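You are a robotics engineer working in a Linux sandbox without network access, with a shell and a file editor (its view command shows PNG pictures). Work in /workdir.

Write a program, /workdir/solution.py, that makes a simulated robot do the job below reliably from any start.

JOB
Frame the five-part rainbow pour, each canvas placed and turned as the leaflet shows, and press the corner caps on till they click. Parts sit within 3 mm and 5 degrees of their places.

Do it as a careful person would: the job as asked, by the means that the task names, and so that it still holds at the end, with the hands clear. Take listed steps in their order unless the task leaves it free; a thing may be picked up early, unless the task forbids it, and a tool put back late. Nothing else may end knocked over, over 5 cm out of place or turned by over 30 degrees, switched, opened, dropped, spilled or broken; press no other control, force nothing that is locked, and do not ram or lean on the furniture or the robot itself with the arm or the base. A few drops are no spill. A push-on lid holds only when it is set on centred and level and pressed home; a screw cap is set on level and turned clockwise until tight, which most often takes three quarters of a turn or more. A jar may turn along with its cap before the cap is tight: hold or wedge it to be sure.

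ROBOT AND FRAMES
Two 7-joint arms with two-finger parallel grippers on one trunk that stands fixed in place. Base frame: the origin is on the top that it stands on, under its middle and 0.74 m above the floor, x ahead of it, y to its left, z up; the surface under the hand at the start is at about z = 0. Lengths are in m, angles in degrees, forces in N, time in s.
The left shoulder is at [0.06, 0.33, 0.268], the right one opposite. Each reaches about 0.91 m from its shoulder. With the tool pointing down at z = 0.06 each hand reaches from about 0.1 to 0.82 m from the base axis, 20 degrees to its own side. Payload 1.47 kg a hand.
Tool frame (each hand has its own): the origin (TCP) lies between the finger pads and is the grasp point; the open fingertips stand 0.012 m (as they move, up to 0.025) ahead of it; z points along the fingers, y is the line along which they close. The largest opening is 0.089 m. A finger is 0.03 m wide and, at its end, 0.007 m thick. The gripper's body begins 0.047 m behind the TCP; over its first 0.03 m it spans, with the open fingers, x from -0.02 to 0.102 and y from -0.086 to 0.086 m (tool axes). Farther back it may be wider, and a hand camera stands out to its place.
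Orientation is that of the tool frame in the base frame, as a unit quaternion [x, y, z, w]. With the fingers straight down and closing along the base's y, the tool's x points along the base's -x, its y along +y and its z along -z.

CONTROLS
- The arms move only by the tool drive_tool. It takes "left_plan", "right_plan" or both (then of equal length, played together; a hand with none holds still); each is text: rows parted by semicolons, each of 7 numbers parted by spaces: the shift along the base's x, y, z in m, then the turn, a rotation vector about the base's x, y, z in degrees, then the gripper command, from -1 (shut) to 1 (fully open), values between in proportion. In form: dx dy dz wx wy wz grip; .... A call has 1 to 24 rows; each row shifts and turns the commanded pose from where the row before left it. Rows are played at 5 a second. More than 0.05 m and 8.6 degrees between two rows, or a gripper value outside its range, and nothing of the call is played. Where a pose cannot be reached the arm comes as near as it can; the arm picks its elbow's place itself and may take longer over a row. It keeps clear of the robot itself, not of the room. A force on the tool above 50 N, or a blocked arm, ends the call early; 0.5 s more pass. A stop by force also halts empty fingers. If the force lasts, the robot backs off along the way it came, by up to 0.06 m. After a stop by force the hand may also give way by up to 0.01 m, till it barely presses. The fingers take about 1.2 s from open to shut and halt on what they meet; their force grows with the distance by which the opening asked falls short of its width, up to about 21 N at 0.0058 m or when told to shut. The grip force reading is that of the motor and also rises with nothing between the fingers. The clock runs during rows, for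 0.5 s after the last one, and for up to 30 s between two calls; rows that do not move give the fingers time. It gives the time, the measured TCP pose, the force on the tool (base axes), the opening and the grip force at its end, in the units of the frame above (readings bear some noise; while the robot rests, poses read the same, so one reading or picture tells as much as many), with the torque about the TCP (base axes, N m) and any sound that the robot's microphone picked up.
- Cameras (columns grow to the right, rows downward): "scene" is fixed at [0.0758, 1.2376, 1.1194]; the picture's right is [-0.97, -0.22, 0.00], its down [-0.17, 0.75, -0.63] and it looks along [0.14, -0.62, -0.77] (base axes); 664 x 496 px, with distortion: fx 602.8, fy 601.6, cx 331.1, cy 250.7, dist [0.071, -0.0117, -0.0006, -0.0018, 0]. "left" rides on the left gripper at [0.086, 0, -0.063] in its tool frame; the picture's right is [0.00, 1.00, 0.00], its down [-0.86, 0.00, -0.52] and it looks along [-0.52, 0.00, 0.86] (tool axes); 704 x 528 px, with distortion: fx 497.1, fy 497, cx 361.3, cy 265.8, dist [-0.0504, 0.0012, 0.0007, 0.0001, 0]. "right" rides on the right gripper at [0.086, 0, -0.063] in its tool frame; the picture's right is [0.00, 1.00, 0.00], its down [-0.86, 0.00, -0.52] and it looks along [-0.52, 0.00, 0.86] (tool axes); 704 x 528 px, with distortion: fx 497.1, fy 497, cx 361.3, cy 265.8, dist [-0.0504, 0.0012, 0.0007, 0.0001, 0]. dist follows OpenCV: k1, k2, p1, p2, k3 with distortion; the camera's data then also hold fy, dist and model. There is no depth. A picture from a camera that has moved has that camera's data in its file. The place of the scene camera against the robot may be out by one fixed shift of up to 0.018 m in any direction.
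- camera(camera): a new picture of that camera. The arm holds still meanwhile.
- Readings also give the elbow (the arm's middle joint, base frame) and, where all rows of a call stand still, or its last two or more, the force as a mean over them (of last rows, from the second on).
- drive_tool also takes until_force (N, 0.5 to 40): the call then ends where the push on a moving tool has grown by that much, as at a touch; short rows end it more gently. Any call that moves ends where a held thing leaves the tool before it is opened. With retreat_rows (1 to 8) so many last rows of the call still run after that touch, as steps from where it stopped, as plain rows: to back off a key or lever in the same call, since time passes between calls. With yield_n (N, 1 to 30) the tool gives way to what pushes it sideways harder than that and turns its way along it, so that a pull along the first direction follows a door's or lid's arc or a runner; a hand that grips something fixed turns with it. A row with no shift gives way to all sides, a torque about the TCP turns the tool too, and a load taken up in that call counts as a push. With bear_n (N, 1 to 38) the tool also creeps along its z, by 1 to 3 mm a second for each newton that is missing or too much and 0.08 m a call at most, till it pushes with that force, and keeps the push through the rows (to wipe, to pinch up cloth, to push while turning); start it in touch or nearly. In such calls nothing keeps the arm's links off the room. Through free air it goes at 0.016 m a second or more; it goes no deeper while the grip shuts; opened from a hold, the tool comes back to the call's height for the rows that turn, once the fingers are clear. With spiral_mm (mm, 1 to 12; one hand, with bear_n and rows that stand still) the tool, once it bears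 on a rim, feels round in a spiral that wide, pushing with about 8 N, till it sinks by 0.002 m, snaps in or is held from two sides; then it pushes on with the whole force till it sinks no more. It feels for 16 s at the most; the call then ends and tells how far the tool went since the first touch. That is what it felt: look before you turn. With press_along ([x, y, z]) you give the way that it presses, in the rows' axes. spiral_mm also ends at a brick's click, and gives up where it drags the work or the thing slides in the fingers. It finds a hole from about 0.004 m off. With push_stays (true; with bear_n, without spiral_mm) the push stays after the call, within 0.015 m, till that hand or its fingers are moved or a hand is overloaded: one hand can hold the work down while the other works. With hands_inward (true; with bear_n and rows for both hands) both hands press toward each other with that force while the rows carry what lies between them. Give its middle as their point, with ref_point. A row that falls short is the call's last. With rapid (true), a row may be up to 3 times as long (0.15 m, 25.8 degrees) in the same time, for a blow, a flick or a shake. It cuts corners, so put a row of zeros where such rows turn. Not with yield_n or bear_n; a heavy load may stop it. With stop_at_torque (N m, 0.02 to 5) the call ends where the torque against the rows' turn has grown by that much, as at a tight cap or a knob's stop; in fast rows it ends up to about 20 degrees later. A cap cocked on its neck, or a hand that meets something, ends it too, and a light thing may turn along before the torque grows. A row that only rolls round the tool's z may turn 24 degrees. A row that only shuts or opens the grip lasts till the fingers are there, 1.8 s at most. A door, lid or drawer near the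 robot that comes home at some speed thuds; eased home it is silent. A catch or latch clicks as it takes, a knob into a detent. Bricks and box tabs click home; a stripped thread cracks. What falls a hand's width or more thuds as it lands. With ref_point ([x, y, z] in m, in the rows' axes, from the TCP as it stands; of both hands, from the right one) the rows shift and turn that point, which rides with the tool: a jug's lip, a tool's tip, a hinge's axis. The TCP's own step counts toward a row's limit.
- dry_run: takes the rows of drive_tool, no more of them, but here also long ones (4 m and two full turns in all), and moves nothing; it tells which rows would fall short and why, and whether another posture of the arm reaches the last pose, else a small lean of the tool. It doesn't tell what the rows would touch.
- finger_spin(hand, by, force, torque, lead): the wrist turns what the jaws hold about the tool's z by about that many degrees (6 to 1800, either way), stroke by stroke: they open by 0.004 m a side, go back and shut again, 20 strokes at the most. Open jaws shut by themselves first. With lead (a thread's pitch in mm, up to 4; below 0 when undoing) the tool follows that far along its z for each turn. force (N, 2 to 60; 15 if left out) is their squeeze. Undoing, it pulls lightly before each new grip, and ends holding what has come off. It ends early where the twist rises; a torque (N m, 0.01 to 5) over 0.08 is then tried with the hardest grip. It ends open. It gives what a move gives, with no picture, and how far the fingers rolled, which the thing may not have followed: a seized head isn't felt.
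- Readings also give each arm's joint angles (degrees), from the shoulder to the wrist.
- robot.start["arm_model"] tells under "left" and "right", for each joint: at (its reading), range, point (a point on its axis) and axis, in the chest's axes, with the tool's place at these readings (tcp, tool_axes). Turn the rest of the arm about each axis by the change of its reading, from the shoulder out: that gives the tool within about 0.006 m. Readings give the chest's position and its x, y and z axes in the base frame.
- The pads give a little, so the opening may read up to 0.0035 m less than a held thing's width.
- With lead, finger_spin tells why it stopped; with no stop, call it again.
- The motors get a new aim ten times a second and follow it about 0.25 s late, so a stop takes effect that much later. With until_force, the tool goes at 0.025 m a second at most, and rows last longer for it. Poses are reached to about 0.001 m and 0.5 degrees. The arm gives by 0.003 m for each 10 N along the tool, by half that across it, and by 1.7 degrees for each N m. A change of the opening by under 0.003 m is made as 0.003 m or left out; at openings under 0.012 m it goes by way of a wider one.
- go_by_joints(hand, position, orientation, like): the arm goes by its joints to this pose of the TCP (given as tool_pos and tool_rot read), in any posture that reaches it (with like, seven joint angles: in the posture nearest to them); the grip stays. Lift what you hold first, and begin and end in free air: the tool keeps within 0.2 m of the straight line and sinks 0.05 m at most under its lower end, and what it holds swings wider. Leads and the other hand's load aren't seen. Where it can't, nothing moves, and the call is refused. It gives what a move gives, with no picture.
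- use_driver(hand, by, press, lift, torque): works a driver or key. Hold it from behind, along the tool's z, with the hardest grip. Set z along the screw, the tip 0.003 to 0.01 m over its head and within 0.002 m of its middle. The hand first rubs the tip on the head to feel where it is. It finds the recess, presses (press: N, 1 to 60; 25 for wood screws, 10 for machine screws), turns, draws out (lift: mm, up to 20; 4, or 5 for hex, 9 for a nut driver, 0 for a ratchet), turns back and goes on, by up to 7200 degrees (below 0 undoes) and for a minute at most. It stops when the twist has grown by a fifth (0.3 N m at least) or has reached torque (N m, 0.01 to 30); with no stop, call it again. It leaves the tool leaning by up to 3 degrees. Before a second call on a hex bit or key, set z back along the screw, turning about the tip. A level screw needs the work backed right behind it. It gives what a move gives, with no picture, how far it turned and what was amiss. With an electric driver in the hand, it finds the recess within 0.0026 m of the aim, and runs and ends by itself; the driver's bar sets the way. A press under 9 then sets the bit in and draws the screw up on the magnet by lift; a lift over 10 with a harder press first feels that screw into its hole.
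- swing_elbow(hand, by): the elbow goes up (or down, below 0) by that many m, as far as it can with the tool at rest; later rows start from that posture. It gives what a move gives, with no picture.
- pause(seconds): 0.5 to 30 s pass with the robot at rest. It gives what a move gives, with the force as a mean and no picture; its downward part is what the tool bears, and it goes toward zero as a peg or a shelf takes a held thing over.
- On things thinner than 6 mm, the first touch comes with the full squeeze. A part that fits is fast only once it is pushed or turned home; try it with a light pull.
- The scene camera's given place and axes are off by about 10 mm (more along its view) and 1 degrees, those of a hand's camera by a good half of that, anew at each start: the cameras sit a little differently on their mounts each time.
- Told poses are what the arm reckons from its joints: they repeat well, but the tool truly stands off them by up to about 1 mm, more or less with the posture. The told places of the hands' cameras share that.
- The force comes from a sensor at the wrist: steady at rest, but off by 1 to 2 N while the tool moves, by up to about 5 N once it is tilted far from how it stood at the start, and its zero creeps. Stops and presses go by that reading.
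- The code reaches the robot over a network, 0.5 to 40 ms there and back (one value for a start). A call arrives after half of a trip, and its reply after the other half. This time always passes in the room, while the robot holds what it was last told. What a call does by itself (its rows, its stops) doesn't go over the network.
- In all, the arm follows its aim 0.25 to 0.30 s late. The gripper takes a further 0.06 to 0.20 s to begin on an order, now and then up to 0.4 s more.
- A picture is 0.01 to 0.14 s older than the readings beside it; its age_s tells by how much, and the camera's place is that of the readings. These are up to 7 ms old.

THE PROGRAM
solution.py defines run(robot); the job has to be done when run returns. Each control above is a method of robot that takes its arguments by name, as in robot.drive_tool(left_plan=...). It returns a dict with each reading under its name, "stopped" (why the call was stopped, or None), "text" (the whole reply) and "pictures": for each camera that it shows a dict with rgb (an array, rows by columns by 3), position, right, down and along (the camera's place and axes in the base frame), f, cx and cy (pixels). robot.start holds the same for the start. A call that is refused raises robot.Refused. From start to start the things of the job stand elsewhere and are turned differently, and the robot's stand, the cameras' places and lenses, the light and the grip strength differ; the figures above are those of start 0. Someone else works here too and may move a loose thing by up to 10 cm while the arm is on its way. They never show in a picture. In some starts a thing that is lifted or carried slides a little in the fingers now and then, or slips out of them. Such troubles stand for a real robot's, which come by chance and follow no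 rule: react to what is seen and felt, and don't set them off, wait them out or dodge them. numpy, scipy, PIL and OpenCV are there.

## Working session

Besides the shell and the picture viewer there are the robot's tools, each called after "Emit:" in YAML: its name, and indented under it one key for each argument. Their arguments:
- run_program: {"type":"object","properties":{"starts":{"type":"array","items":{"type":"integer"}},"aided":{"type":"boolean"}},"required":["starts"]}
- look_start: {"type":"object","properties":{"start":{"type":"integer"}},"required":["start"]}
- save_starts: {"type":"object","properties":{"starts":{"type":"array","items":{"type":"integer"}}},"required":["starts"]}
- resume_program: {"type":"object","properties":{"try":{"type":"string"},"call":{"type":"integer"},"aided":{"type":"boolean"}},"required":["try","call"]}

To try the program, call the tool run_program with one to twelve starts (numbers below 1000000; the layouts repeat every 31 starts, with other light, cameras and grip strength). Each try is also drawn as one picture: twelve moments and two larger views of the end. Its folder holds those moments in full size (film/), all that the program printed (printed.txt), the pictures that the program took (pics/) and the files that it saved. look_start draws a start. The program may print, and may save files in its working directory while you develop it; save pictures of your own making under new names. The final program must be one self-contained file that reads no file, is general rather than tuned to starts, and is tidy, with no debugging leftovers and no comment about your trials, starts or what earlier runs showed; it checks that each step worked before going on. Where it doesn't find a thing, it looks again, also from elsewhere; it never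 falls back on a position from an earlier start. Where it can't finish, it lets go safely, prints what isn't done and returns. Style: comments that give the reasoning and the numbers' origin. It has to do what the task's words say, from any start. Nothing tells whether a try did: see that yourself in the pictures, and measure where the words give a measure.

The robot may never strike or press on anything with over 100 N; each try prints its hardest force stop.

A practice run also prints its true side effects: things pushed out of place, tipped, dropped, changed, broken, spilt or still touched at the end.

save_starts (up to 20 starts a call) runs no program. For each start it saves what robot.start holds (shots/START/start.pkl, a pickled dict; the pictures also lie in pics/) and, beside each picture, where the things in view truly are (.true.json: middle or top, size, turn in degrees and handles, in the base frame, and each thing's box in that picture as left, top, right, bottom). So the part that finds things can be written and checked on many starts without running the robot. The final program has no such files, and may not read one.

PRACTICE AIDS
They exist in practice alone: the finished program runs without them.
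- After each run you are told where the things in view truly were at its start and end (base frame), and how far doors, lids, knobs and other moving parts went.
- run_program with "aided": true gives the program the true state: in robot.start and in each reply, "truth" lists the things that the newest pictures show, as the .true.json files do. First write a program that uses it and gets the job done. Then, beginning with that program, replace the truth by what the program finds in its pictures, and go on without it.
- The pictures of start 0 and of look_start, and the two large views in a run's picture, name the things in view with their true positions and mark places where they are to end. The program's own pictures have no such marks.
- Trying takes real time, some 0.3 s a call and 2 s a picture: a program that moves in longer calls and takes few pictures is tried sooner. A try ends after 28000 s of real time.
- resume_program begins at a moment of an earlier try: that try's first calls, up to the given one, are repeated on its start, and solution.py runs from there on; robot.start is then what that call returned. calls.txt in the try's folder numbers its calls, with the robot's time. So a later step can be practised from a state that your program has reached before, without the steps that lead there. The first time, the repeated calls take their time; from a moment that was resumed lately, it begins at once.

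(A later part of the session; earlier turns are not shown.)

```bash
cd /workdir && cat tmp/measure.py && cat tmp/kin0.py && cat tmp/explib.py
```

```text
import sys,pickle
exec(open('src/10_geometry.py').read())
from scipy.optimize import least_squares
from scipy.spatial import cKDTree
from scipy.sparse import lil_matrix
sys.path.insert(0,'tmp');import kin0
np.set_printoptions(precision=2,suppress=True,linewidth=200)
a=np.arctan2(0.5172,0.8559)
MOUNT=pose((0.086,0,-0.063),np.array([[0,1,0],[-np.cos(a),0,-np.sin(a)],[-np.sin(a),0,np.cos(a)]]).T)
class V:
    def __init__(s,f,mode,gamma):
        r,l=pickle.load(open(f,'rb'));s.h=h=list(r['pictures'])[0];p=s.p=r['pictures'][h];s.name=f
        s.im=cv2.GaussianBlur((p['rgb']/255.).astype('f4')**gamma*255,(0,0),0.6)
        u,_,vt=np.linalg.svd(np.array([p['right'],p['down'],p['along']]).T)
        cam=pose(p['position'],u@vt);tool=pose(l[h+'_tool_pos'],Rotation.from_quat(l[h+'_tool_rot']).as_matrix())
        F=kin0.frames(kin0.SH[h],np.radians(l[h+'_joint angles'])*kin0.SIGN[h])[-1]
        s.tool={'cam':cam@inv(MOUNT),'tool':tool,'mix':pose(tool[:3,3],(cam@inv(MOUNT))[:3,:3]),'fk':pose(F[1],F[0])}[mode]
    def px(s,c):
        p=s.p;x,y=c[:,0]/c[:,2],c[:,1]/c[:,2];k1,k2,p1,p2,k3=p['dist'];r=np.minimum(x*x+y*y,2);d=1+r*(k1+r*k2)
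        return np.stack([p['f']*(x*d+2*p1*x*y+p2*(r+2*x*x))+p['cx'],p['fy']*(y*d+p1*(r+2*y*y)+2*p2*x*y)+p['cy']],1)
def predict(v,shape,C):
    eye=inv(C)[:3,3];P,O=shape.outline(eye,max(abs(eye[2]),0.05)*0.014);c=carry(C,P);k=c[:,2]>0.03
    u=v.px(c[k]);n=unit(v.px(carry(C,P[k]+1e-4*O[k]))-u)
    t=unit(v.px(carry(C,P[k]+1e-4*unit(np.cross(O[k],P[k]-eye))))-u);m=t[:,::-1]*[1,-1];n=m*np.sign((m*n).sum(1))[:,None]
    return u,n
def detect(v,u,n,reach):
    ok=(u[:,0]>8)&(u[:,0]<696)&(u[:,1]>8)&(u[:,1]<520)&~((u[:,1]>335)&((u[:,0]<205)|(u[:,0]>505)))
    u,n=u[ok],n[ok]
    if not len(u): return u
    s=np.arange(-reach-1,reach+1.1,.5);t=n[:,::-1]*[1,-1];pr=0
    for k in(-1.5,0,1.5):
        g=(u[:,None]+s[None,:,None]*n[:,None]+k*t[:,None]).astype('f4');pr=pr+cv2.remap(v.im,g[...,0],g[...,1],cv2.INTER_CUBIC)/3
    G=norm(pr[:,2:]-pr[:,:-2]);s=s[1:-1];i=np.argmax(G,1);ok=(i>0)&(i<len(s)-1)&(G.max(1)>5);i=np.clip(i,1,len(s)-2);r=np.arange(len(i))
    a,b,c=G[r,i-1],G[r,i],G[r,i+1];d=s[i]+.25*(a-c)/np.minimum(a-2*b+c,-1e-6)
    return (u+d[:,None]*n)[ok]
D0=dict(bl=195,bw=84,bt=9,kx=14.5,ky=39.5,kh=6,kp=68,kr=1,px=186,py=75,pr=3,ph=39,ll=195,lw=9,lh=20,lap=18.5,lt=10,hx=186,hr=3.4,sl=84,sx=75,cr=8,ch=12,cd=15,cx=25,cy=50,cz=16)
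def shapes(d):
    d={k:v*MM for k,v in d.items()};g=type('g',(),d)
    S={}
    S['board']=Shape([((0,0,g.bt/2),(g.bl,g.bw,g.bt/2),0)]+[((i*g.kp,0,g.bt+g.kh/2),(g.kx,g.ky,g.kh/2),g.kr) for i in range(-2,3)],[(i*g.px,j*g.py,[(g.pr,g.bt),(g.pr,g.ph-.0008),(g.pr-.0008,g.ph)]) for i in(-1,1) for j in(-1,1)])
    S['long']=Shape([((0,0,g.lh/2),(g.ll-g.lap,g.lw,g.lh/2),0)]+[((i*(g.ll-g.lap/2),0,g.lt/2),(g.lap/2,g.lw,g.lt/2),0) for i in(-1,1)],holes=[(i*g.hx,0,g.lt,g.hr) for i in(-1,1)])
    S['short']=Shape([((0,0,g.lh/2),(g.sl-g.lap,g.lw,g.lh/2),0)]+[((i*(g.sl-g.lap/2),0,g.lh-g.lt/2),(g.lap/2,g.lw,g.lt/2),0) for i in(-1,1)],holes=[(i*g.sx,0,g.lh,g.hr) for i in(-1,1)])
    S['cap']=Shape(turned=[(0,0,[(g.cr,0)]+[(g.cr*f,g.cd-(g.cd-g.ch)*f*f) for f in(1,.8,.6,.3)])])
    S['canvas']=Shape([((0,0,g.cz/2),(g.cx,g.cy,g.cz/2),0)])
    return S
if __name__=='__main__':
    mode,gamma,jit,free=sys.argv[1],float(sys.argv[2]),float(sys.argv[3]),int(sys.argv[4])
    views=[V(f'runs/005_start2/{n}.pkl',mode,gamma) for n in [f'L{i}' for i in list(range(16))+[18,19]]+[f'R{i}' for i in range(12)]]
    objs=[('board',.316,.088,-93),('long',.435,.1,-90),('long',.526,.067,-90),('short',.144,.035,49),('cap',.368,-.184,0),('canvas',.353,.397,-36),('canvas',.503,.387,-58)]
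    nv,no,nd=len(views),len(objs),len(D0)
    def C(x,i,j):
        v=views[i];m=x[:6] if v.h=='left' else x[6:12];o=x[13+3*j:16+3*j];J=x[13+3*no+6*i:][:6];sc=np.array([MM]*3+[DEG]*3)
        T=v.tool.copy();N=nudge(J*sc);T[:3,3]+=N[:3,3];T[:3,:3]=N[:3,:3]@T[:3,:3]
        return inv(T@MOUNT@nudge(m*sc))@flat(objs[j][1]+o[0]*MM,objs[j][2]+o[1]*MM,(objs[j][3]+o[2])*DEG,x[12]*MM)
    x=np.zeros(13+3*no+6*nv+nd)
    try: x[:13+3*no]=np.load('tmp/x0.npy');sched=[(4,1),(4,1),(4,1),(3,1),(2,1),(2,1)]
    except: sched=[(16,0),(12,0),(8,0),(8,1),(4,1),(2,1)]
    for reach,al in sched:
        sig=np.array(([5]*3+[1]*3)*2+[1]+[3]*3*no+([jit]*3+[jit*.2]*3)*nv+[1 if free and reach<5 else 1e-3]*nd)
        dims=lambda x:{k:v+e for (k,v),e in zip(D0.items(),x[-nd:])}
        S=shapes(dims(x));det={}
        for i,v in enumerate(views):
            for j in range(no if al else 1):
                e=detect(v,*predict(v,S[objs[j][0]],C(x,i,j)),reach)
                if len(e)>12: det[i,j]=e
        def res(x,split=False):
            S=shapes(dims(x));out=[]
            for (i,j),e in det.items():
                u,n=predict(views[i],S[objs[j][0]],C(x,i,j));k=cKDTree(u).query(e)[1];out.append(((e-u[k])*n[k]).sum(1))
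            return out if split else np.concatenate(out)
        vi=np.concatenate([[i]*len(e) for (i,j),e in det.items()]);oj=np.concatenate([[j]*len(e) for (i,j),e in det.items()])
        r=res(x);J=np.zeros((len(r),len(x)));ar=np.arange(len(r))
        def dd(idx):
            y=x.copy();y[idx]+=1e-4;g=(res(y)-r)/1e-4;g[abs(g)>100]=0;return g
        for k in list(range(13))+(list(range(len(x)-nd,len(x))) if free else []): J[:,k]=dd(k)
        for k in range(3): J[ar,13+3*oj+k]=dd(13+k+3*np.arange(no))
        for k in range(6): J[ar,13+3*no+6*vi+k]=dd(13+3*no+k+6*np.arange(nv))
        dx=0*x
        for it in range(12):
            w=1/(1+((r+J@dx)/(reach*.2))**2)/.5**2;H=J.T@(J*w[:,None])+np.diag(sig**-2.);dx=-np.linalg.solve(H,J.T@(w*r)+x/sig**2)
        x+=dx;print(reach,len(r),'med',np.median(abs(res(x))))
    np.save('tmp/x0.npy',x[:13+3*no]);print(mode,'mount',x[:13],'obj',x[13:13+3*no])
    Jt=x[13+3*no:][:6*nv].reshape(-1,6);print('jit std L',Jt[:18].std(0),'mean',Jt[:18].mean(0),'R',Jt[18:].std(0),'mean',Jt[18:].mean(0))
    if free: print({k:round(float(v),2) for k,v in dims(x).items()});print(np.hstack([Jt[:15],Jt[15:]]))
import numpy as np
from scipy.spatial.transform import Rotation as Rot
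UPPER=np.array([0.0525,0,0.293]);FORE=np.array([-0.0775,0,0.3425]);WRIST=np.array([-0.076,0,0.247])
LIM=np.radians([[-175,175],[-116,118],[-175,175],[-3,181],[-175,175],[-95,178],[-175,175]])
SIGN={'right':np.ones(7),'left':np.array([-1,1,-1,1,-1,1,-1.])}
SH={'left':np.array([0.06,0.33,0.268]),'right':np.array([0.06,-0.33,0.268])}
def rot(axis,a):
    a=np.asarray(a,float);i,j=[(1,2),(2,0),(0,1)][axis];R=np.zeros(a.shape+(3,3));R[...,axis,axis]=1
    R[...,i,i]=R[...,j,j]=np.cos(a);R[...,j,i]=np.sin(a);R[...,i,j]=-np.sin(a);return R
def frames(S,q):
    q=np.asarray(q);R1=rot(2,q[...,0]);R2=R1@rot(1,q[...,1]);R3=R2@rot(2,q[...,2]);E=S+R3@UPPER
    R4=R3@rot(1,q[...,3]);W=E+R4@FORE;R5=R4@rot(2,q[...,4]);R6=R5@rot(1,q[...,5]);P=W+R6@WRIST;R7=R6@rot(2,q[...,6]+np.pi)
    S=S+0*E
    return [(R1,S),(R2,S),(R3,E),(R4,E),(R5,W),(R6,W),(R7,P)]
SPH=[[(0,0,-0.07,.048),(0,0,0,.05),(0,.04,0,.05)],
[(0,.075,0,.05),(0,.07,.06,.04),(0,.04,.115,.045),(0,0,.16,.047)],
[(-.05,0,-.08,.047),(-.025,0,-.04,.047),(0,0,0,.05),(0,-.035,0,.048)],
[(0,-.065,0,.045),(-.03,-.065,.05,.038),(-.06,-.04,.10,.042),(-.0775,0,.15,.045)],
[(0,0,-.14,.043),(0,.02,-.09,.042),(0,.055,-.05,.036),(0,.06,0,.04)],
[(0,0,0,.044),(0,-.03,0,.042),(-.076,0,-.02,.042),(-.076,0,.03,.042),(-.076,0,.08,.042)],
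[(0,0,-.125,.043),(0,.02,-.09,.036),(0,-.02,-.09,.036),(.055,0,-.11,.016),(.09,0,-.075,.024),(0,.062,-.055,.024),(0,-.062,-.055,.024),(0,.052,-.02,.018),(0,-.052,-.02,.018)]]
def spheres(S,q):
    return np.concatenate([np.einsum('...ij,kj->...ki',R,np.array(s)[:,:3])+p[...,None,:] for (R,p),s in zip(frames(S,q),SPH)],-2),np.concatenate([np.array(s)[:,3] for s in SPH])
def postures(S,P,R,q7=np.radians(np.arange(-172,173,4.))):
    R6=R@rot(2,-q7-np.pi);sw=P-R6@WRIST-S;d=np.linalg.norm(sw,axis=1);u=sw/d[:,None]
    lu,lf=np.linalg.norm(UPPER),np.linalg.norm(FORE)
    with np.errstate(invalid='ignore',divide='ignore'):
        q4=np.arctan2(UPPER[0],UPPER[2])-np.arctan2(FORE[0],FORE[2])+np.arccos((d*d-lu*lu-lf*lf)/(2*lu*lf))
        v=UPPER+rot(1,q4)@FORE;g=np.arctan2(v[:,0],v[:,2]);a=R6[:,:,1];au=(a*u).sum(1);e1=a-au[:,None]*u;m=np.linalg.norm(e1,axis=1);e1/=m[:,None]
        c=-au/np.tan(q4-g)/m;out=[]
        for s in (1,-1):
            e=c[:,None]*e1+s*np.sqrt(1-c*c)[:,None]*np.cross(u,e1)
            R3=np.stack([e,np.cross(u,e),u],2)@rot(1,-g);M=np.swapaxes(R3@rot(1,q4),1,2)@R6
            for t in (1,-1):
                out.append(np.stack([np.arctan2(t*R3[:,1,2],t*R3[:,0,2]),t*np.arccos(R3[:,2,2]),np.arctan2(t*R3[:,2,1],-t*R3[:,2,0]),q4,np.arctan2(-M[:,0,1],M[:,1,1]),np.arctan2(-M[:,2,0],M[:,2,2]),q7],1))
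        q=np.concatenate(out);return q[((q>LIM[:,0])&(q<LIM[:,1])).all(1)]
def gj(h,p,R,flip=False):
    q=postures(SH[h.n],np.array(p),R.as_matrix())
    if not len(q): print('NO IK',p);return False
    cost=q[:,2]**2+0.3*q[:,4]**2*(not flip)+0.2*q[:,0]**2-3*frames(SH[h.n],q)[2][1][:,2]+5*(abs(q[:,6])>2.9)+flip*3*q[:,3]
    like=np.degrees(q[np.argmin(cost)]*SIGN[h.n]);t=h.last['clock']
    try: h.last=h.r.go_by_joints(hand=h.n,position=[float(x) for x in p],orientation=[float(x) for x in R.as_quat()],like=[float(x) for x in like])
    except h.r.Refused as e: print('REFUSED',np.round(p,3),like.round(0),e);return False
    l=h.last;h.sync()
    print('gj %.1fs'%(l['clock']-t),np.round((h.p-p)*1000,1),np.round((h.R*R.inv()).as_rotvec(degrees=True),1),like.round(0),np.round(l[h.n+'_joint angles']-like,1),l['stopped'],[x for x in l['text'].split('\n') if not x.startswith(('left_','right_','chest','clock')) and 'allow' not in x])
    return True
import numpy as np, pickle, time
from scipy.spatial.transform import Rotation as Rot
DOWN=Rot.from_quat([0,1,0,0])
def ori(yaw=0,pitch=0,roll=0):
    return Rot.from_euler('z',yaw,degrees=True)*Rot.from_euler('y',-pitch,degrees=True)*Rot.from_euler('x',roll,degrees=True)*DOWN
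class H:
    def __init__(s,robot,name):
        s.r=robot;s.n=name;s.last=robot.start;s.sync();s.g=1.0
    def sync(s):
        s.p=np.array(s.last[s.n+'_tool_pos'],float);s.R=Rot.from_quat(s.last[s.n+'_tool_rot'])
    def rows(s,p,R,g,step=0.04,n=None):
        dp=np.array(p)-s.p;dw=(R*s.R.inv()).as_rotvec(degrees=True)
        n=n or max(1,int(np.ceil(max(np.linalg.norm(dp)/step,np.linalg.norm(dw)/8))))
        return [list(dp/n)+list(dw/n)+[g]]*n
    def play(s,rows,**k):
        for i in range(0,len(rows),24):
            s.last=s.r.drive_tool(**{s.n+'_plan':'; '.join(' '.join(f'{v:.6f}' for v in r) for r in rows[i:i+24])},**k)
            if s.last['stopped']: print('STOP',s.last['stopped']);break
        return s.last
    def go(s,p=None,R=None,g=None,step=0.04,n=None,**k):
        p=s.p if p is None else np.array(p,float);R=s.R if R is None else R;g=s.g if g is None else g
        s.play(s.rows(p,R,g,step,n),**k);s.p=p;s.R=R;s.g=g
        if s.last['stopped'] or k: s.sync()
        return s.last
    def show(s,t=''):
        l=s.last;n=s.n
        print(t,l['clock'],l[n+'_tool_pos'],l[n+'_tool_rot'],'F',l[n+'_force'],'T',l[n+'_wrist_torque'],'w',l[n+'_grip_width'],l[n+'_grip_force'],l[n+'_joint angles'])
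    def pic(s,name):
        r=s.r.camera(camera=s.n);pickle.dump((r,s.last),open(name+'.pkl','wb'));return r
```

```bash
cd /workdir && cat tmp/col.py tmp/exp2.py tmp/exp3.py tmp/pk.py tmp/mont.py && cat solution.py | tail -60 && cat shots/0/pics/000_scene.true.json | head -60 && ls shots/0/pics runs/005_start2 runs/006_start2 runs/008_start2
```

```text
import pickle,json,glob,cv2,numpy as np
exec(open('src/10_geometry.py').read())
np.set_printoptions(precision=2,suppress=True,linewidth=200)
S={};tabs=[]
for s in range(31):
    d=pickle.load(open(f'shots/{s}/start.pkl','rb'))
    for h in('left','right'):
        p=d['pictures'][h];R=np.array([p['right'],p['down'],p['along']]);im=np.log(cv2.GaussianBlur(p['rgb'].astype('f4'),(0,0),1)+4)
        F=np.stack([im[...,0]-im[...,1],im[...,1]-im[...,2],im.max(2)],2)
        top=F[:330].reshape(-1,3);top=top[top[:,2]>np.percentile(top[:,2],40)]
        H,ea,eb=np.histogram2d(top[:,0],top[:,1],bins=60,range=[[-.3,.3],[-.15,.45]]);H=cv2.GaussianBlur(H,(0,0),1.5);i,j=np.unravel_index(H.argmax(),H.shape)
        k=norm(top[:,:2]-[ea[i],eb[j]])<.04;t=np.median(top[k],0);tabs.append(t);F=F-t
        def samp(P,name):
            c=(P-p['position'])@R.T;c=c[c[:,2]>.05]
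            if not len(c):return
            u=cv2.projectPoints(c,np.zeros(3),np.zeros(3),np.array([[p['f'],0,p['cx']],[0,p['fy'],p['cy']],[0,0,1]]),p['dist'])[0][:,0].round().astype(int)
            ok=(abs(c[:,:2]/c[:,2:]).max(1)<.9)&(u[:,0]>0)&(u[:,0]<703)&(u[:,1]>0)&(u[:,1]<520)&~((u[:,1]>320)&((u[:,0]<225)|(u[:,0]>490)))
            S.setdefault(name,[]).append(F[u[ok,1],u[ok,0]])
        th=json.load(open(f'shots/{s}/pics/000_{h}.true.json'))['things'];rg=np.random.default_rng(0)
        U=lambda c,hh,n=200:np.array(c)+rg.uniform(-1,1,(n,3))*hh
        Q=U((.32,.15,0),(.2,.5,0),3000)
        for o in th:
            T=flat(*o['centre'][:2],o['yaw']*DEG);n=o['name'];Q=Q[box_gap(carry(inv(T),Q),0,np.array(o['size'])/2)>.035]
            if 'canvas' in n:
                samp(carry(T,U((0,-.005,.016),(.015,.012,0))),n.split()[0]);samp(carry(T,U((0,.038,.016),(.015,.002,0))),'white');samp(carry(T,U((0,-.045,.016),(.015,.001,0))),'black')
            if 'rail' in n: samp(carry(T,U((0,0,.01),(o['size'][0]/2-.03,.003,0))),'rail')
            if 'cap' in n: samp(carry(T,U((0,0,.008),(.002,.002,0),30)),'cap')
            if 'backb' in n: samp(carry(T,U((0,.062,.01),(.16,.004,0))),'board');samp(carry(T,U((0,0,.019),(.006,.03,0))),'block')
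            if 'leaf' in n: q=U((0,-.1,0),(.2,.35,0));samp(carry(T,np.stack([q[:,0],q[:,1]*.193,.133+q[:,1]*.265],1)),'paper')
        samp(Q[(norm(Q[:,:2]-[.06,.33])>.13)&(norm(Q[:,:2]-[.06,-.33])>.13)],'table')
print('table refs',np.percentile(tabs,[0,10,50,90,100],axis=0).T)
for k,v in S.items():
    v=np.concatenate(v);hue=np.degrees(np.arctan2(v[:,1],v[:,0]));P=lambda x:np.percentile(x,[3,15,50,85,97])
    print(f'{k:7}',len(v),'a',P(v[:,0]),'b',P(v[:,1]),'L',P(v[:,2]),'hue',P((hue+90)%360-90).round(0),'sat',P(norm(v[:,:2])))
np.set_printoptions(suppress=True,linewidth=200)
def extra(l): return [x for x in l['text'].split('\n') if not x.startswith(('left_','right_','chest','clock')) and 'allow' not in x]
def rep(h,t,p0=0):
    l=h.last;n=h.n
    print(t,'t',l['clock'],np.round((np.array(l[n+'_tool_pos'])-p0)*1000,1),np.round((Rot.from_quat(l[n+'_tool_rot'])*DOWN.inv()).as_euler('xyz',degrees=True),2),'F',l[n+'_force'],'T',l[n+'_wrist_torque'],'w',l[n+'_grip_width'],l[n+'_grip_force'],extra(l))
def settle(h,p,R,k=2):
    for i in range(k): h.sync();h.go(p,R)
    h.sync()
def G(w): return w/0.0445-1
BY=-92.57
def bp(x,y,z):
    a=np.radians(BY);return np.array([.3153+x*np.cos(a)-y*np.sin(a),.0879+x*np.sin(a)+y*np.cos(a),z])
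def pick(h,x,y,z,yaw,w,name):
    R=ori(yaw);gj(h,[x,y,0.11],R);h.go(g=G(w));h.pic(name+'_pre');settle(h,[x,y,0.06],R,1);h.pic(name+'_pre2');settle(h,[x,y,z],R);rep(h,name+' down',[x,y,z]);h.go(g=-1);rep(h,'grip',[x,y,z]);h.pic(name+'_grip');h.go([x,y,0.11]);h.go(n=3);rep(h,'lift');h.pic(name+'_lift')
def mv(h,p,R=None,n=None,**k):
    R=h.R if R is None else R
    h.play(h.rows(p,R,h.g,n=n),**k);h.p=np.array(p,float);h.R=R
def GJ(h,p,R):
    gj(h,p,R);h.p=np.array(p,float);h.R=R
def pick(h,x,y,z,yaw,w,name,gs=(-1,)):
    R=ori(yaw);GJ(h,[x,y,0.11],R);h.go(g=G(w));mv(h,[x,y,0.06]);h.pic(name+'_pre');mv(h,[x,y,z],n=2);rep(h,name+' down',[x,y,z])
    for g in gs: h.go(g=g);rep(h,'grip',[x,y,z])
    mv(h,[x,y,0.11]);h.go(n=3);rep(h,'lift');h.pic(name+'_lift')
def back(h,p,O):
    mv(h,h.p+[0,0,p[2]+.01-h.last[h.n+'_tool_pos'][2]],n=3)
    h.last=h.r.go_by_joints(hand=h.n,position=[float(x) for x in p],orientation=[float(x) for x in O.as_quat()],like=h.last[h.n+'_joint angles']);h.p=p;h.R=O
import pickle,cv2,sys,numpy as np
D=sys.argv[1];cols=int(sys.argv[2]);sc=float(sys.argv[3]);ims=[]
for n in sys.argv[4:]:
    r,l=pickle.load(open(f'{D}/{n}.pkl','rb'))
    im=cv2.resize(list(r['pictures'].values())[0]['rgb'][...,::-1],None,fx=sc,fy=sc,interpolation=cv2.INTER_AREA);cv2.putText(im,n,(3,14),0,0.5,(255,0,255),1);ims.append(im)
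while len(ims)%cols: ims.append(ims[0]*0)
cv2.imwrite('/workdir/tmp/a.png',np.vstack([np.hstack(ims[i:i+cols]) for i in range(0,len(ims),cols)]))
import sys,cv2,numpy as np
out,cols,scale=sys.argv[1],int(sys.argv[2]),float(sys.argv[3])
ims=[cv2.imread(f) for f in sys.argv[4:]]
h,w=ims[0].shape[:2]
ims=[cv2.resize(i,(int(w*scale),int(h*scale)),interpolation=cv2.INTER_AREA if scale<1 else cv2.INTER_CUBIC) for i in ims]
for i,f in zip(ims,sys.argv[4:]): cv2.putText(i,f.split('/')[-1][:-4],(3,14),0,0.5,(255,0,255),1)
while len(ims)%cols: ims.append(ims[0]*0)
cv2.imwrite(out,np.vstack([np.hstack(ims[i:i+cols]) for i in range(0,len(ims),cols)]))
    cost=q[:,2]**2+0.3*q[:,4]**2*(not flip)+0.2*q[:,0]**2-3*frames(SH[h.n],q)[2][1][:,2]+5*(abs(q[:,6])>2.9)+flip*3*q[:,3]
    like=np.degrees(q[np.argmin(cost)]*SIGN[h.n]);t=h.last['clock']
    try: h.last=h.r.go_by_joints(hand=h.n,position=[float(x) for x in p],orientation=[float(x) for x in R.as_quat()],like=[float(x) for x in like])
    except h.r.Refused as e: print('REFUSED',np.round(p,3),like.round(0),e);return False
    l=h.last;h.sync()
    print('gj %.1fs'%(l['clock']-t),np.round((h.p-p)*1000,1),np.round((h.R*R.inv()).as_rotvec(degrees=True),1),like.round(0),np.round(l[h.n+'_joint angles']-like,1),l['stopped'],[x for x in l['text'].split('\n') if not x.startswith(('left_','right_','chest','clock')) and 'allow' not in x])
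    return True
np.set_printoptions(suppress=True,linewidth=200)
def extra(l): return [x for x in l['text'].split('\n') if not x.startswith(('left_','right_','chest','clock')) and 'allow' not in x]
def rep(h,t,p0=0):
    l=h.last;n=h.n
    print(t,'t',l['clock'],np.round((np.array(l[n+'_tool_pos'])-p0)*1000,1),np.round((Rot.from_quat(l[n+'_tool_rot'])*DOWN.inv()).as_euler('xyz',degrees=True),2),'F',l[n+'_force'],'T',l[n+'_wrist_torque'],'w',l[n+'_grip_width'],l[n+'_grip_force'],extra(l))
def settle(h,p,R,k=2):
    for i in range(k): h.sync();h.go(p,R)
    h.sync()
def G(w): return w/0.0445-1
BY=-92.57
def bp(x,y,z):
    a=np.radians(BY);return np.array([.3153+x*np.cos(a)-y*np.sin(a),.0879+x*np.sin(a)+y*np.cos(a),z])
def pick(h,x,y,z,yaw,w,name):
    R=ori(yaw);gj(h,[x,y,0.11],R);h.go(g=G(w));h.pic(name+'_pre');settle(h,[x,y,0.06],R,1);h.pic(name+'_pre2');settle(h,[x,y,z],R);rep(h,name+' down',[x,y,z]);h.go(g=-1);rep(h,'grip',[x,y,z]);h.pic(name+'_grip');h.go([x,y,0.11]);h.go(n=3);rep(h,'lift');h.pic(name+'_lift')
def mv(h,p,R=None,n=None,**k):
    R=h.R if R is None else R
    h.play(h.rows(p,R,h.g,n=n),**k);h.p=np.array(p,float);h.R=R
def GJ(h,p,R):
    gj(h,p,R);h.p=np.array(p,float);h.R=R
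def pick(h,x,y,z,yaw,w,name,gs=(-1,)):
    R=ori(yaw);GJ(h,[x,y,0.11],R);h.go(g=G(w));mv(h,[x,y,0.06]);h.pic(name+'_pre');mv(h,[x,y,z],n=2);rep(h,name+' down',[x,y,z])
    for g in gs: h.go(g=g);rep(h,'grip',[x,y,z])
    mv(h,[x,y,0.11]);h.go(n=3);rep(h,'lift');h.pic(name+'_lift')
def back(h,p,O):
    mv(h,h.p+[0,0,p[2]+.01-h.last[h.n+'_tool_pos'][2]],n=3)
    h.last=h.r.go_by_joints(hand=h.n,position=[float(x) for x in p],orientation=[float(x) for x in O.as_quat()],like=h.last[h.n+'_joint angles']);h.p=p;h.R=O
a=np.arctan2(0.5172,0.8559)
M=np.array([[0,1,0],[-np.cos(a),0,-np.sin(a)],[-np.sin(a),0,np.cos(a)]]).T
def ye(h):
    p=h.r.camera(camera=h.n)['pictures'][h.n];R=Rot.from_matrix(np.array([p['right'],p['down'],p['along']]).T@M.T)
    return '%.2f'%(R*h.R.inv()).as_rotvec(degrees=True)[2]
def e(h): return ','.join('%d'%round(x) for x in (h.last[h.n+'_tool_pos']-h.p)*1e4)
def run(robot):
    R=H(robot,'right');L=H(robot,'left');gj(L,[.3,.5,.2],ori(120))
    p=bp(0,.075,.12);Z=np.array([0,0,.001]);X=np.array([.001,0,0])
    GJ(R,p,ori(BY))
    for kw in ({},{'rapid':True}):
      for d in (1.1*X,1.6*X,2.3*X,3.3*X,1.2*Z,2.3*Z,5.3*Z):
        o=[]
        for s in (1,1,-1,-1):
            mv(R,R.p+s*d,n=1,**kw);u=e(R);R.last=robot.pause(seconds=.5);o.append(u+'>'+e(R))
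        print(kw,d*1000,' | '.join(o))
    y=BY
    for kw in ({},{'rapid':True}):
      for d in (.6,.8,1.1,1.3,1.7,2.2,3.1):
        o=[]
        for s in (1,1,-1,-1):
            y+=s*d;mv(R,R.p,ori(y),n=1,**kw);R.last=robot.pause(seconds=.5);o.append(ye(R)+' '+e(R))
        print(kw,d,' | '.join(o))
    o=[]
    for i in range(8):
        P=p+(i%2)*3*Z+.1*i*X;O=ori(BY+.1*i);R.last=robot.go_by_joints(hand='right',position=list(P),orientation=list(O.as_quat()),like=R.last['right_joint angles']);R.p=P;R.R=O;u=e(R);R.last=robot.pause(seconds=.5);o.append(u+'>'+e(R)+' '+ye(R))
    print(' | '.join(o))
{"time_s": 0.0, "things": [{"name": "frame backboard", "centre": [0.314, 0.348, 0.02], "size": [0.39, 0.168, 0.039], "yaw": -92.0, "tilt": 0, "foot_top_z": [0.0, 0.039], "box": [241, 177, 302, 316]}, {"name": "red mini canvas", "centre": [0.384, -0.228, 0.008], "size": [0.05, 0.1, 0.016], "yaw": -111.0, "tilt": 0, "foot_top_z": [0.0, 0.016], "box": [311, 85, 348, 110]}, {"name": "yellow mini canvas", "centre": [0.277, 0.618, 0.008], "size": [0.05, 0.1, 0.016], "yaw": -114.0, "tilt": 0, "foot_top_z": [0.0, 0.016], "box": [263, 322, 313, 367]}, {"name": "green mini canvas", "centre": [0.53, -0.106, 0.008], "size": [0.05, 0.1, 0.016], "yaw": 5.0, "tilt": 0, "foot_top_z": [0.0, 0.016], "box": [258, 101, 282, 129]}, {"name": "blue mini canvas", "centre": [0.189, 0.76, 0.008], "size": [0.05, 0.1, 0.016], "yaw": -28.0, "tilt": 0, "foot_top_z": [0.0, 0.016], "box": [286, 389, 340, 446]}, {"name": "purple mini canvas", "centre": [0.477, 0.656, 0.008], "size": [0.05, 0.1, 0.016], "yaw": 180.0, "tilt": 0, "foot_top_z": [0.0, 0.016], "box": [169, 316, 211, 365]}, {"name": "long frame rail", "centre": [0.466, 0.331, 0.01], "size": [0.39, 0.018, 0.02], "yaw": -91.0, "tilt": 0, "foot_top_z":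 [0.0, 0.02], "box": [212, 174, 272, 294]}, {"name": "short frame rail", "centre": [0.137, 0.478, 0.01], "size": [0.168, 0.018, 0.02], "yaw": 103.0, "tilt": 0, "foot_top_z": [0.0, 0.02], "box": [361, 270, 373, 336]}, {"name": "long frame rail", "centre": [0.504, 0.395, 0.01], "size": [0.39, 0.018, 0.02], "yaw": -90.0, "tilt": 0, "foot_top_z": [0.0, 0.02], "box": [186, 187, 250, 315]}, {"name": "short frame rail", "centre": [0.207, 0.024, 0.01], "size": [0.168, 0.018, 0.02], "yaw": -10.0, "tilt": 0, "foot_top_z": [0.0, 0.02], "box": [342, 150, 374, 168]}, {"name": "corner cap", "centre": [0.316, -0.135, 0.008], "size": [0.016, 0.016, 0.015], "yaw": -27.0, "tilt": 0, "foot_top_z": [0.0, 0.015], "box": [342, 118, 348, 124]}, {"name": "corner cap", "centre": [0.372, 0.093, 0.008], "size": [0.016, 0.016, 0.015], "yaw": -117.0, "tilt": 0, "foot_top_z": [0.0, 0.015], "box": [304, 167, 309, 174]}, {"name": "corner cap", "centre": [0.452, 0.022, 0.008], "size": [0.016, 0.016, 0.015], "yaw": -63.0, "tilt": 0, "foot_top_z": [0.0, 0.015], "box": [281, 144, 288, 151]}, {"name": "masking tape", "centre": [0.72, -0.26, 0.013], "size": [0.112, 0.112, 0.025], "yaw": -70.0, "tilt": 0, "foot_top_z": [0.0, 0.025], "box": [205, 58, 244, 87]}]}runs/005_start2:
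L0.pkl
L1.pkl
L10.pkl
L11.pkl
L12.pkl
L13.pkl
L14.pkl
L15.pkl
L16.pkl
L17.pkl
L18.pkl
L19.pkl
L2.pkl
L3.pkl
L4.pkl
L5.pkl
L6.pkl
L7.pkl
L8.pkl
L9.pkl
LF-0.5.pkl
LF-1.pkl
LF0.5.pkl
LF0.pkl
LF1.pkl
R0.pkl
R1.pkl
R10.pkl
R11.pkl
R2.pkl
R3.pkl
R4.pkl
R5.pkl
R6.pkl
R7.pkl
R8.pkl
R9.pkl
RF-0.5.pkl
RF-1.pkl
RF0.5.pkl
RF0.pkl
RF1.pkl
calls.txt
film
film.png
pics
printed.txt
solution.py
start.pkl

runs/006_start2:
calls.txt
film
film.png
long_done.pkl
long_grip.pkl
long_hov.pkl
long_in.pkl
long_lift.pkl
long_pre.pkl
long_pre2.pkl
pics
printed.txt
solution.py
yellow_done.pkl
yellow_grip.pkl
yellow_hov.pkl
yellow_in.pkl
yellow_lift.pkl
yellow_pre.pkl
yellow_pre2.pkl

runs/008_start2:
board_held.pkl
calls.txt
cap_done.pkl
cap_hov.pkl
cap_hov2.pkl
cap_in.pkl
cap_in2.pkl
cap_lift.pkl
cap_pre.pkl
end.pkl
film
film.png
long_done.pkl
long_in-1.54.pkl
long_in02.pkl
long_in04.pkl
long_in1.58.pkl
long_lift.pkl
long_pre.pkl
pics
printed.txt
short_done.pkl
short_hov.pkl
short_in.pkl
short_lift.pkl
short_pre.pkl
solution.py
yellow_done.pkl
yellow_hov.pkl
yellow_in.pkl
yellow_lift.pkl
yellow_pre.pkl

shots/0/pics:
000_left.json
000_left.png
000_left.true.json
000_right.json
000_right.png
000_right.true.json
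000_scene.json
000_scene.png
000_scene.true.json
```

View /workdir/tmp/scenes6.png

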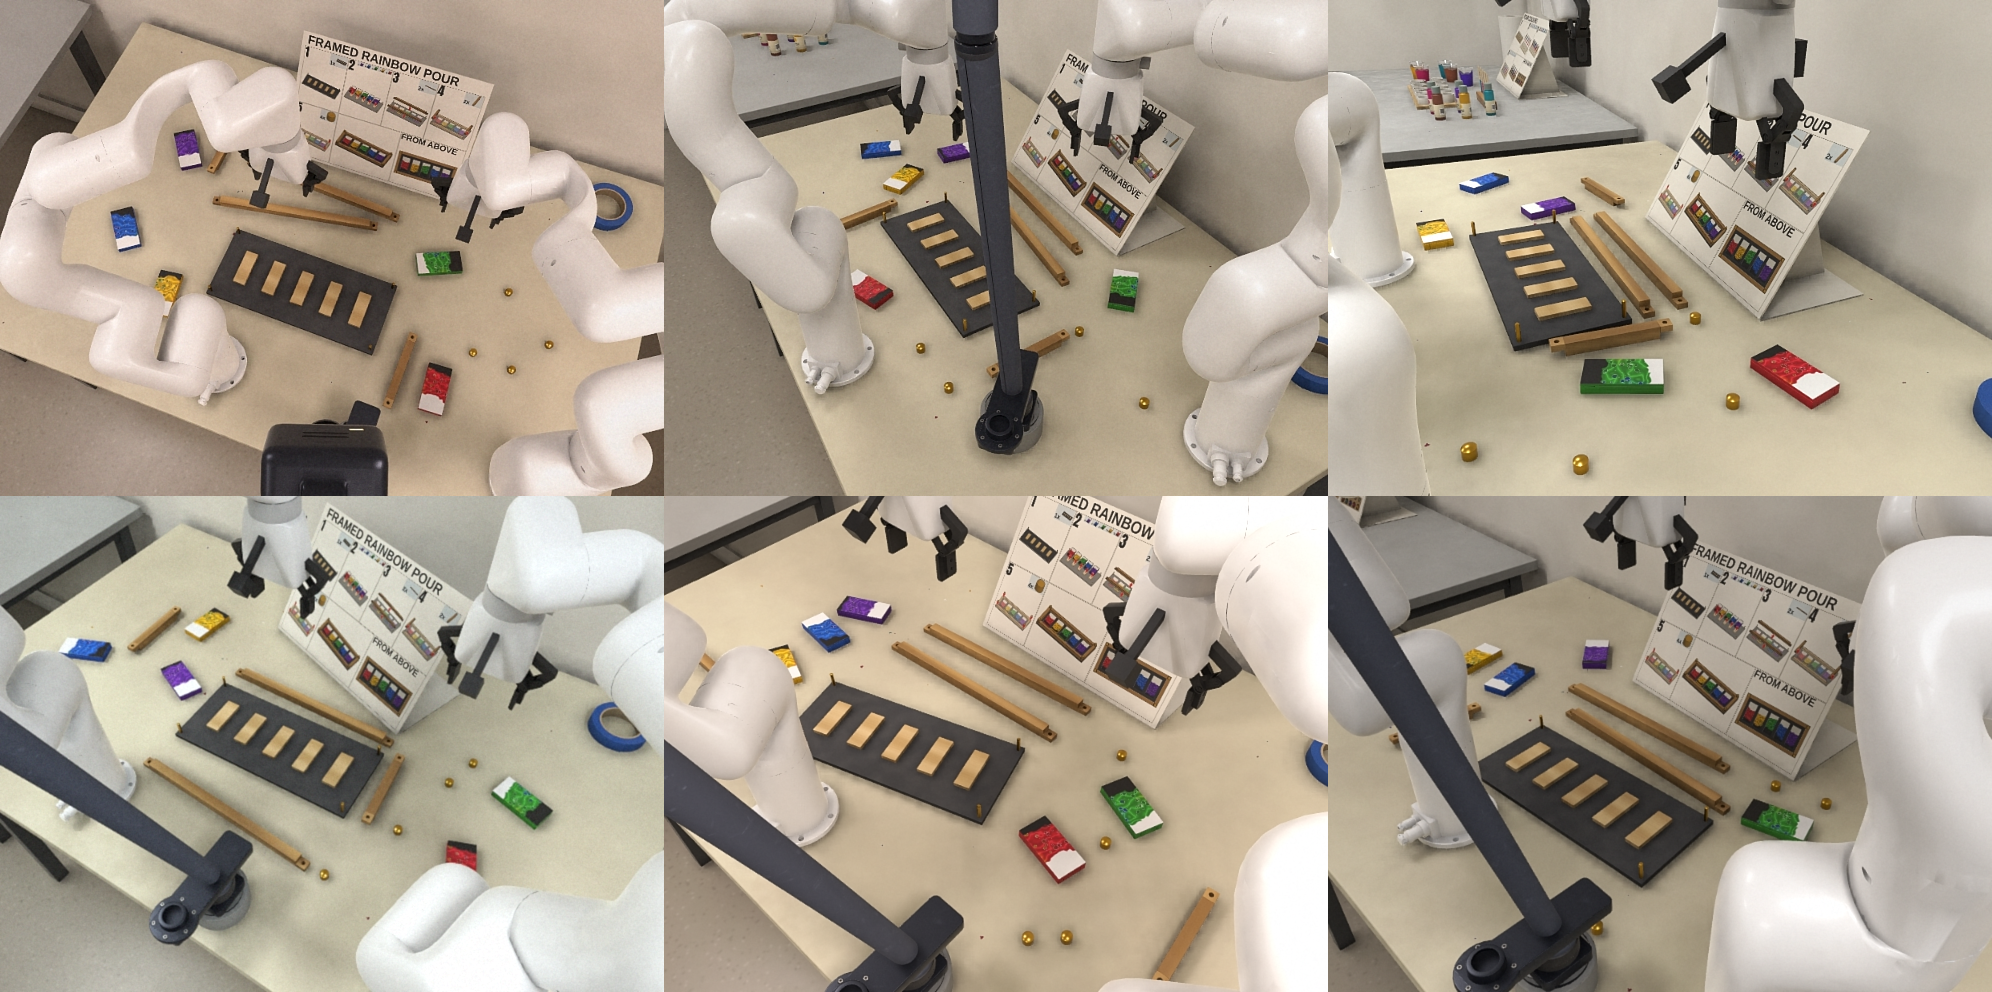

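```bash
cd /workdir && grep -v '^gj' runs/008_start2/printed.txt | sed 's/the force on the tool changed.*/UF/' | cut -c1-230 | head -70; sed -n '/^def run/,$p' runs/008_start2/solution.py
```

```text
yellow down t 10.5 [-0.1  0.3  0.2] [  -0.     -0.26 -125.74] F [-0.3, -0.1, 0.2] T [0.02, -0.04, -0.01] w 0.0699 0.1 []
grip t 11.7 [-0.3  0.1  0.1] [  -0.     -0.26 -125.74] F [-0.5, -0.2, 0.7] T [0.0, -0.04, 0.01] w 0.0485 1.0 []
lift t 14.0 [352.3 396.8 110. ] [  -0.     -0.26 -125.74] F [0.2, -0.2, 0.3] T [0.03, 0.04, -0.01] w 0.0485 1.0 []
STOP stopped in row 3 (left hand): UF
canvas 3,0 t 20.6 [-0.2  0.1 45.5] [  0.    -0.11 177.25] F [-0.1, -0.1, 0.3] T [0.02, -0.02, 0.0] w 0.0485 1.6 []
STOP stopped in row 4 (left hand): UF
canvas 2,0 t 25.0 [ 0.1 -0.3 43.1] [  0.    -0.11 177.25] F [0.0, 0.0, -0.4] T [0.01, 0.0, 0.01] w 0.0488 1.3 []
STOP stopped in row 5 (left hand): UF
canvas 1,0 t 29.5 [ 0.1  0.2 40.6] [  0.    -0.11 177.25] F [-0.1, -0.3, 0.0] T [0.04, -0.01, -0.01] w 0.0485 0.9 []
STOP stopped in row 5 (left hand): UF
canvas -1,0 t 34.1 [-0.2 -0.  40.4] [  0.    -0.11 177.25] F [0.3, -0.1, 0.0] T [-0.01, 0.04, 0.0] w 0.0485 1.4 []
STOP stopped in row 5 (left hand): UF
canvas -2,0 t 38.6 [-0.4 -0.3 40.4] [  0.    -0.11 177.25] F [-0.2, -0.4, 0.3] T [0.02, -0.01, 0.0] w 0.0485 1.1 []
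STOP stopped in row 5 (left hand): UF
canvas 0,2 t 43.0 [ 0.2 -0.  41.7] [  0.    -0.11 177.14] F [-0.2, -0.3, -0.5] T [0.05, -0.02, 0.01] w 0.0485 1.7 []
STOP stopped in row 5 (left hand): UF
canvas 0,-2 t 47.4 [ 0.3 -0.1 41.5] [  0.    -0.11 177.25] F [-0.3, -0.3, -0.1] T [0.04, -0.03, 0.0] w 0.0485 1.2 []
STOP stopped in row 5 (left hand): UF
canvas 0,3 t 52.0 [-0.1 -0.4 39.8] [ -0.11  -0.12 177.25] F [-0.4, 0.7, -0.3] T [-0.07, -0.03, 0.02] w 0.0485 1.1 []
STOP stopped in row 5 (left hand): UF
canvas 0,0 t 56.4 [ 0.8 -0.2 41.2] [ -0.11  -0.12 177.25] F [-0.4, 0.7, -0.1] T [-0.08, -0.04, 0.02] w 0.0485 0.7 []
long down t 67.4 [ 0.   0.3 -0.1] [  0.16   0.   -90.  ] F [-0.1, -0.1, 0.3] T [0.02, -0.02, 0.0] w 0.0401 0.0 []
grip t 68.8 [-0.1  0.3 -0.5] [  0.16   0.   -90.  ] F [-0.1, -0.4, 0.1] T [0.05, 0.01, 0.0] w 0.0181 28.0 []
lift t 71.1 [434.7  99.5 110.2] [  0.16   0.   -90.  ] F [-0.1, -0.3, -1.1] T [0.03, -0.01, -0.02] w 0.0181 28.2 []
pre t 74.0 [ 0.3  0.1 71.9] [ -0.08  -0.08 -92.43] F [0.0, 0.2, -0.9] T [-0.04, 0.0, 0.0] w 0.0181 28.2 []
STOP stopped in row 3 (right hand): it sank and bears again, or is held from two sides; the commanded pose is now the measured one
long 0,1.5 t 78.7 [ 1.3  1.8 54.7] [ -0.1   -3.08 -92.27] F [0.2, 1.0, 0.3] T [0.03, 0.01, -0.02] w 0.0181 27.8 ['the right tool went since the first touch: [-0.0003, 0.0011, -0.0132]', 'stopped in row 3 (right hand): it sank and 
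pre t 80.7 [-0.3 -0.5 72.1] [ -0.08  -0.08 -92.27] F [0.1, -0.2, -0.5] T [0.04, 0.0, -0.01] w 0.0181 28.1 []
STOP stopped in row 3 (right hand): it sank and bears again, or is held from two sides; the commanded pose is now the measured one
long -1.5,0 t 88.9 [ 2.4  1.2 54.1] [ -0.42  -3.74 -92.18] F [0.1, 0.7, 0.5] T [0.05, -0.02, -0.01] w 0.0181 27.9 ['the right tool went since the first touch: [0.0019, -0.001, -0.0138]', 'stopped in row 3 (right hand): it sank and
pre t 91.0 [ 0.3 -0.3 71.6] [ -0.     0.16 -92.92] F [0.2, -0.3, -1.3] T [0.05, 0.01, 0.0] w 0.0181 28.1 []
long 1.5,-1 t 110.2 [-5.1 -4.8 36.2] [ -0.16  -0.   -93.49] F [-1.3, -6.3, 9.9] T [-0.08, 0.08, 0.21] w 0.0181 27.7 ['the right tool went since the first touch: [-0.0044, -0.0037, -0.0037]']
pre t 112.2 [ 0.2  0.3 72.4] [ -0.24   0.08 -91.94] F [0.0, -0.1, -1.0] T [0.01, -0.01, 0.0] w 0.0181 28.2 []
STOP stopped in row 3 (right hand): it sank and bears again, or is held from two sides; the commanded pose is now the measured one
long 0,1 t 121.2 [ 3.8  1.2 50.9] [ -0.39   4.04 -91.8 ] F [0.1, 0.0, 0.2] T [0.03, -0.01, 0.02] w 0.0181 27.5 ['the right tool went since the first touch: [0.0026, 0.0005, -0.0135]', 'stopped in row 3 (right hand): it sank and be
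short down t 128.5 [ 0.2 -0.2 -0.2] [   0.1    -0.05 -131.23] F [0.0, -0.6, 0.1] T [0.08, 0.0, 0.0] w 0.0405 0.1 []
grip t 129.9 [ 0.2 -0.4 -0.3] [   0.1    -0.05 -131.23] F [0.0, -0.7, 0.2] T [0.03, 0.03, 0.01] w 0.0181 27.8 []
lift t 132.1 [143.   34.5 109.9] [   0.1    -0.05 -131.23] F [0.3, -0.4, -0.5] T [0.07, 0.05, 0.01] w 0.0181 27.9 []
STOP stopped in row 3 (right hand): it sank and bears again, or is held from two sides; the commanded pose is now the measured one
short t 137.6 [-0.2 -0.1 58.3] [ -0.51  -3.11 177.83] F [0.3, -0.2, -0.3] T [0.03, 0.05, -0.01] w 0.0181 28.2 ['the right tool went since the first touch: [-0.0002, -0.0005, -0.0072]', 'stopped in row 3 (right hand): it sank and b
cap down t 146.3 [ 0.  -0.3 -0.4] [ -0.06   0.1  -59.9 ] F [-0.3, -0.2, -0.1] T [0.03, -0.05, 0.0] w 0.0401 0.1 []
grip t 147.9 [-0.1 -0.4 -0.1] [ -0.06   0.1  -59.9 ] F [0.1, -0.2, -0.2] T [0.03, 0.01, 0.0] w 0.0156 27.8 []
lift t 150.2 [ 368.2 -183.7  110.4] [ -0.06   0.1  -59.9 ] F [0.1, -0.2, -0.4] T [0.03, 0.02, -0.01] w 0.0156 27.9 []
STOP stopped in row 4 (right hand): UF
cap 2,0 t 157.2 [ 0.1 -0.  66.3] [ -0.15   0.06 -45.13] F [0.1, -0.3, 0.1] T [0.05, 0.0, 0.0] w 0.0156 27.9 []
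STOP stopped in row 4 (right hand): UF
cap 1,0 t 161.5 [ 0.6 -0.  66.3] [ -0.04   0.11 -45.03] F [0.1, -0.2, 0.2] T [0.03, 0.01, 0.0] w 0.0156 27.2 []
STOP stopped in row 4 (right hand): UF
cap -1,0 t 165.9 [-0.2  0.4 66. ] [ -0.04   0.11 -45.13] F [0.3, 0.1, -0.1] T [-0.01, 0.05, 0.0] w 0.0156 28.2 []
STOP stopped in row 4 (right hand): UF
cap -2,0 t 170.1 [ 0.2 -0.1 66.1] [ -0.15   0.06 -45.03] F [0.2, -0.3, 0.4] T [0.06, 0.01, 0.01] w 0.0156 28.1 []
STOP stopped in row 4 (right hand): UF
cap 0,1 t 174.4 [ 0.3  0.1 65.8] [ -0.04   0.11 -45.13] F [-0.2, 0.0, 0.4] T [0.0, -0.04, 0.0] w 0.0156 27.9 []
STOP stopped in row 4 (right hand): UF
cap 0,-1 t 178.7 [ 0.1  0.7 66. ] [ -0.04   0.11 -45.03] F [0.1, -0.3, 0.0] T [0.02, 0.01, 0.0] w 0.0156 27.9 []
STOP stopped in row 4 (right hand): UF
cap 0,0 t 183.0 [ 0.  -0.4 65.9] [ -0.15   0.06 -45.13] F [0.6, -0.2, 0.4] T [0.01, 0.09, -0.01] w 0.0156 28.3 []
press 5 t 200.2 [ 4.  -1.4 64.2] [ -0.21  -0.09 -44.31] F [-0.9, 0.8, 3.9] T [0.01, 0.06, -0.03] w 0.0156 28.4 ['the right tool went since the first touch: [0.0042, -0.0013, -0.0017]']
press 15 t 201.4 [ 5.3 -1.5 64.2] [ -0.4    0.08 -44.77] F [-3.4, -2.3, 14.8] T [-0.04, 0.25, 0.01] w 0.0156 27.5 []
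press 25 t 202.6 [ 6.9 -0.8 63.7] [ -0.41   0.08 -44.67] F [-4.1, -3.9, 24.4] T [-0.16, 0.56, 0.03] w 0.0156 28.6 []
STOP stopped in row 3 (right hand): the force on the tool passed its limit at 52 N (the readings are from after the stop); the commanded pose is now the measured one
press 38 t 203.8 [ 6.1 -1.  53.8] [ -0.3    0.12 -44.67] F [-1.0, 0.0, 3.6] T [0.03, 0.05, -0.01] w 0.0156 27.7 ['stops so far: 1, the hardest at 52 N', 'stopped in row 3 (right hand): the force on the tool passed its limit at 52 
block t 212.2 [316.6  89.4  43.2] [ 0.23  0.01 -2.64] F [-0.9, -2.6, 12.0] T [-0.05, 0.02, -0.1] w 0.0 21.8 ['stops so far: 1, the hardest at 52 N']
STOP stopped in row 1 (right hand): the held thing left the tool; the commanded pose is now the measured one
board lift t 214.2 [315.   88.2  43.6] [-0.01  0.23 -2.64] F [0.1, -0.3, 0.6] T [0.04, 0.0, -0.01] w 0.0 16.0 ['stops so far: 1, the hardest at 52 N']
moved t 217.2 [245.   88.4  43.6] [-0.01  0.23 -2.64] F [0.3, -0.3, 0.0] T [0.03, 0.03, 0.0] w 0.0 15.0 ['stops so far: 1, the hardest at 52 N']
def run(robot):
    L=H(robot,'left');R=H(robot,'right')
    gj(R,[0.3,-0.45,0.25],ori(-90))
    pick(L,.3528,.397,.027,-35.52+90+180,0.07,'yellow',(G(.048),))
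    O=ori(BY+90+180);p=bp(-.068,0,.05);GJ(L,p+[0,0,.06],O);mv(L,p);L.pic('yellow_hov')
    for dx,dy in((3,0),(2,0),(1,0),(-1,0),(-2,0),(0,2),(0,-2),(0,3),(0,0)):
        p=bp(-.068+dx/1000,dy/1000,.050);back(L,p,O);mv(L,p-[0,0,.016],n=5,until_force=1.5);L.go(n=2);rep(L,f'canvas {dx},{dy}',p*[1,1,0])
    L.pic('yellow_in');L.go(g=G(.056));mv(L,p+[0,0,.08]);L.pic('yellow_done')
    gj(L,[.3,.5,.2],ori(120))
    pick(R,.4346,.0996,.030,-90.03,0.04,'long')
    O=ori(BY);p=bp(0,.075,.075);GJ(R,p+[0,0,.04],O)
    for dx,dy,dw,b in((0,1.5,0,4),(-1.5,0,.4,4),(1.5,-1,-.4,8),(0,1,0.4,2)):
        p=bp(dx/1000,.075+dy/1000,.072);back(R,p,ori(BY+dw));rep(R,'pre',p*[1,1,0]);mv(R,p,n=3,bear_n=b,spiral_mm=3);rep(R,f'long {dx},{dy}',bp(0,.075,0));R.pic(f'long_in{dx}{b}')
    R.go(g=G(.024));mv(R,p+[0,0,.08]);R.pic('long_done')
    pick(R,.1432,.0352,.030,48.78+180,0.04,'short')
    O=ori(BY+90+180);p=bp(.186,0,.075);GJ(R,p+[0,0,.04],O);p=bp(.186,0,.064);mv(R,p);R.pic('short_hov')
    mv(R,p,n=3,bear_n=4,spiral_mm=3);rep(R,'short',p*[1,1,0]);R.pic('short_in');R.go(g=G(.024));mv(R,p+[0,0,.08]);R.pic('short_done')
    pick(R,.368,-.1839,.0275,-60,0.04,'cap')
    O=ori(-45);p=bp(.186,.075,.072);GJ(R,p+[0,0,.04],O);mv(R,p+[0,0,.015]);R.pic('cap_hov2');mv(R,p);R.pic('cap_hov')
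    for dx,dy in((2,0),(1,0),(-1,0),(-2,0),(0,1),(0,-1),(0,0)):
        p=bp(.186+dx/1000,.075+dy/1000,.070);back(R,p,O);mv(R,p-[0,0,.014],n=7,until_force=2);R.go(n=2);rep(R,f'cap {dx},{dy}',p*[1,1,0])
    R.pic('cap_in')
    for b in (5,15,25,38): mv(R,R.p,n=3,bear_n=b,**({'spiral_mm':3} if b==5 else {}));rep(R,f'press {b}',p*[1,1,0])
    R.pic('cap_in2');R.go(g=G(.03));mv(R,R.p+[0,0,.04]);R.pic('cap_done');mv(R,R.p+[0,0,.04])
    O=ori(BY+90);p=bp(0,0,.038);GJ(R,p+[0,0,.07],O);R.go(g=G(.04));mv(R,p);R.go(g=-1);rep(R,'block');mv(R,p+[0,0,.006]);R.go(n=3);rep(R,'board lift');mv(R,p+[-.07,0,.006],n=6);R.go(n=3);rep(R,'moved');R.pic('board_held');mv(R,p+[-.07,0,0]);R.go(g=G(.04));mv(R,R.p+[0,0,.1]);R.pic('end')
```

```bash
cd /workdir && python3 tmp/pk.py runs/008_start2 3 0.8 yellow_hov long_in02 short_hov cap_hov cap_in2 long_pre
```

```text
(no output)
```

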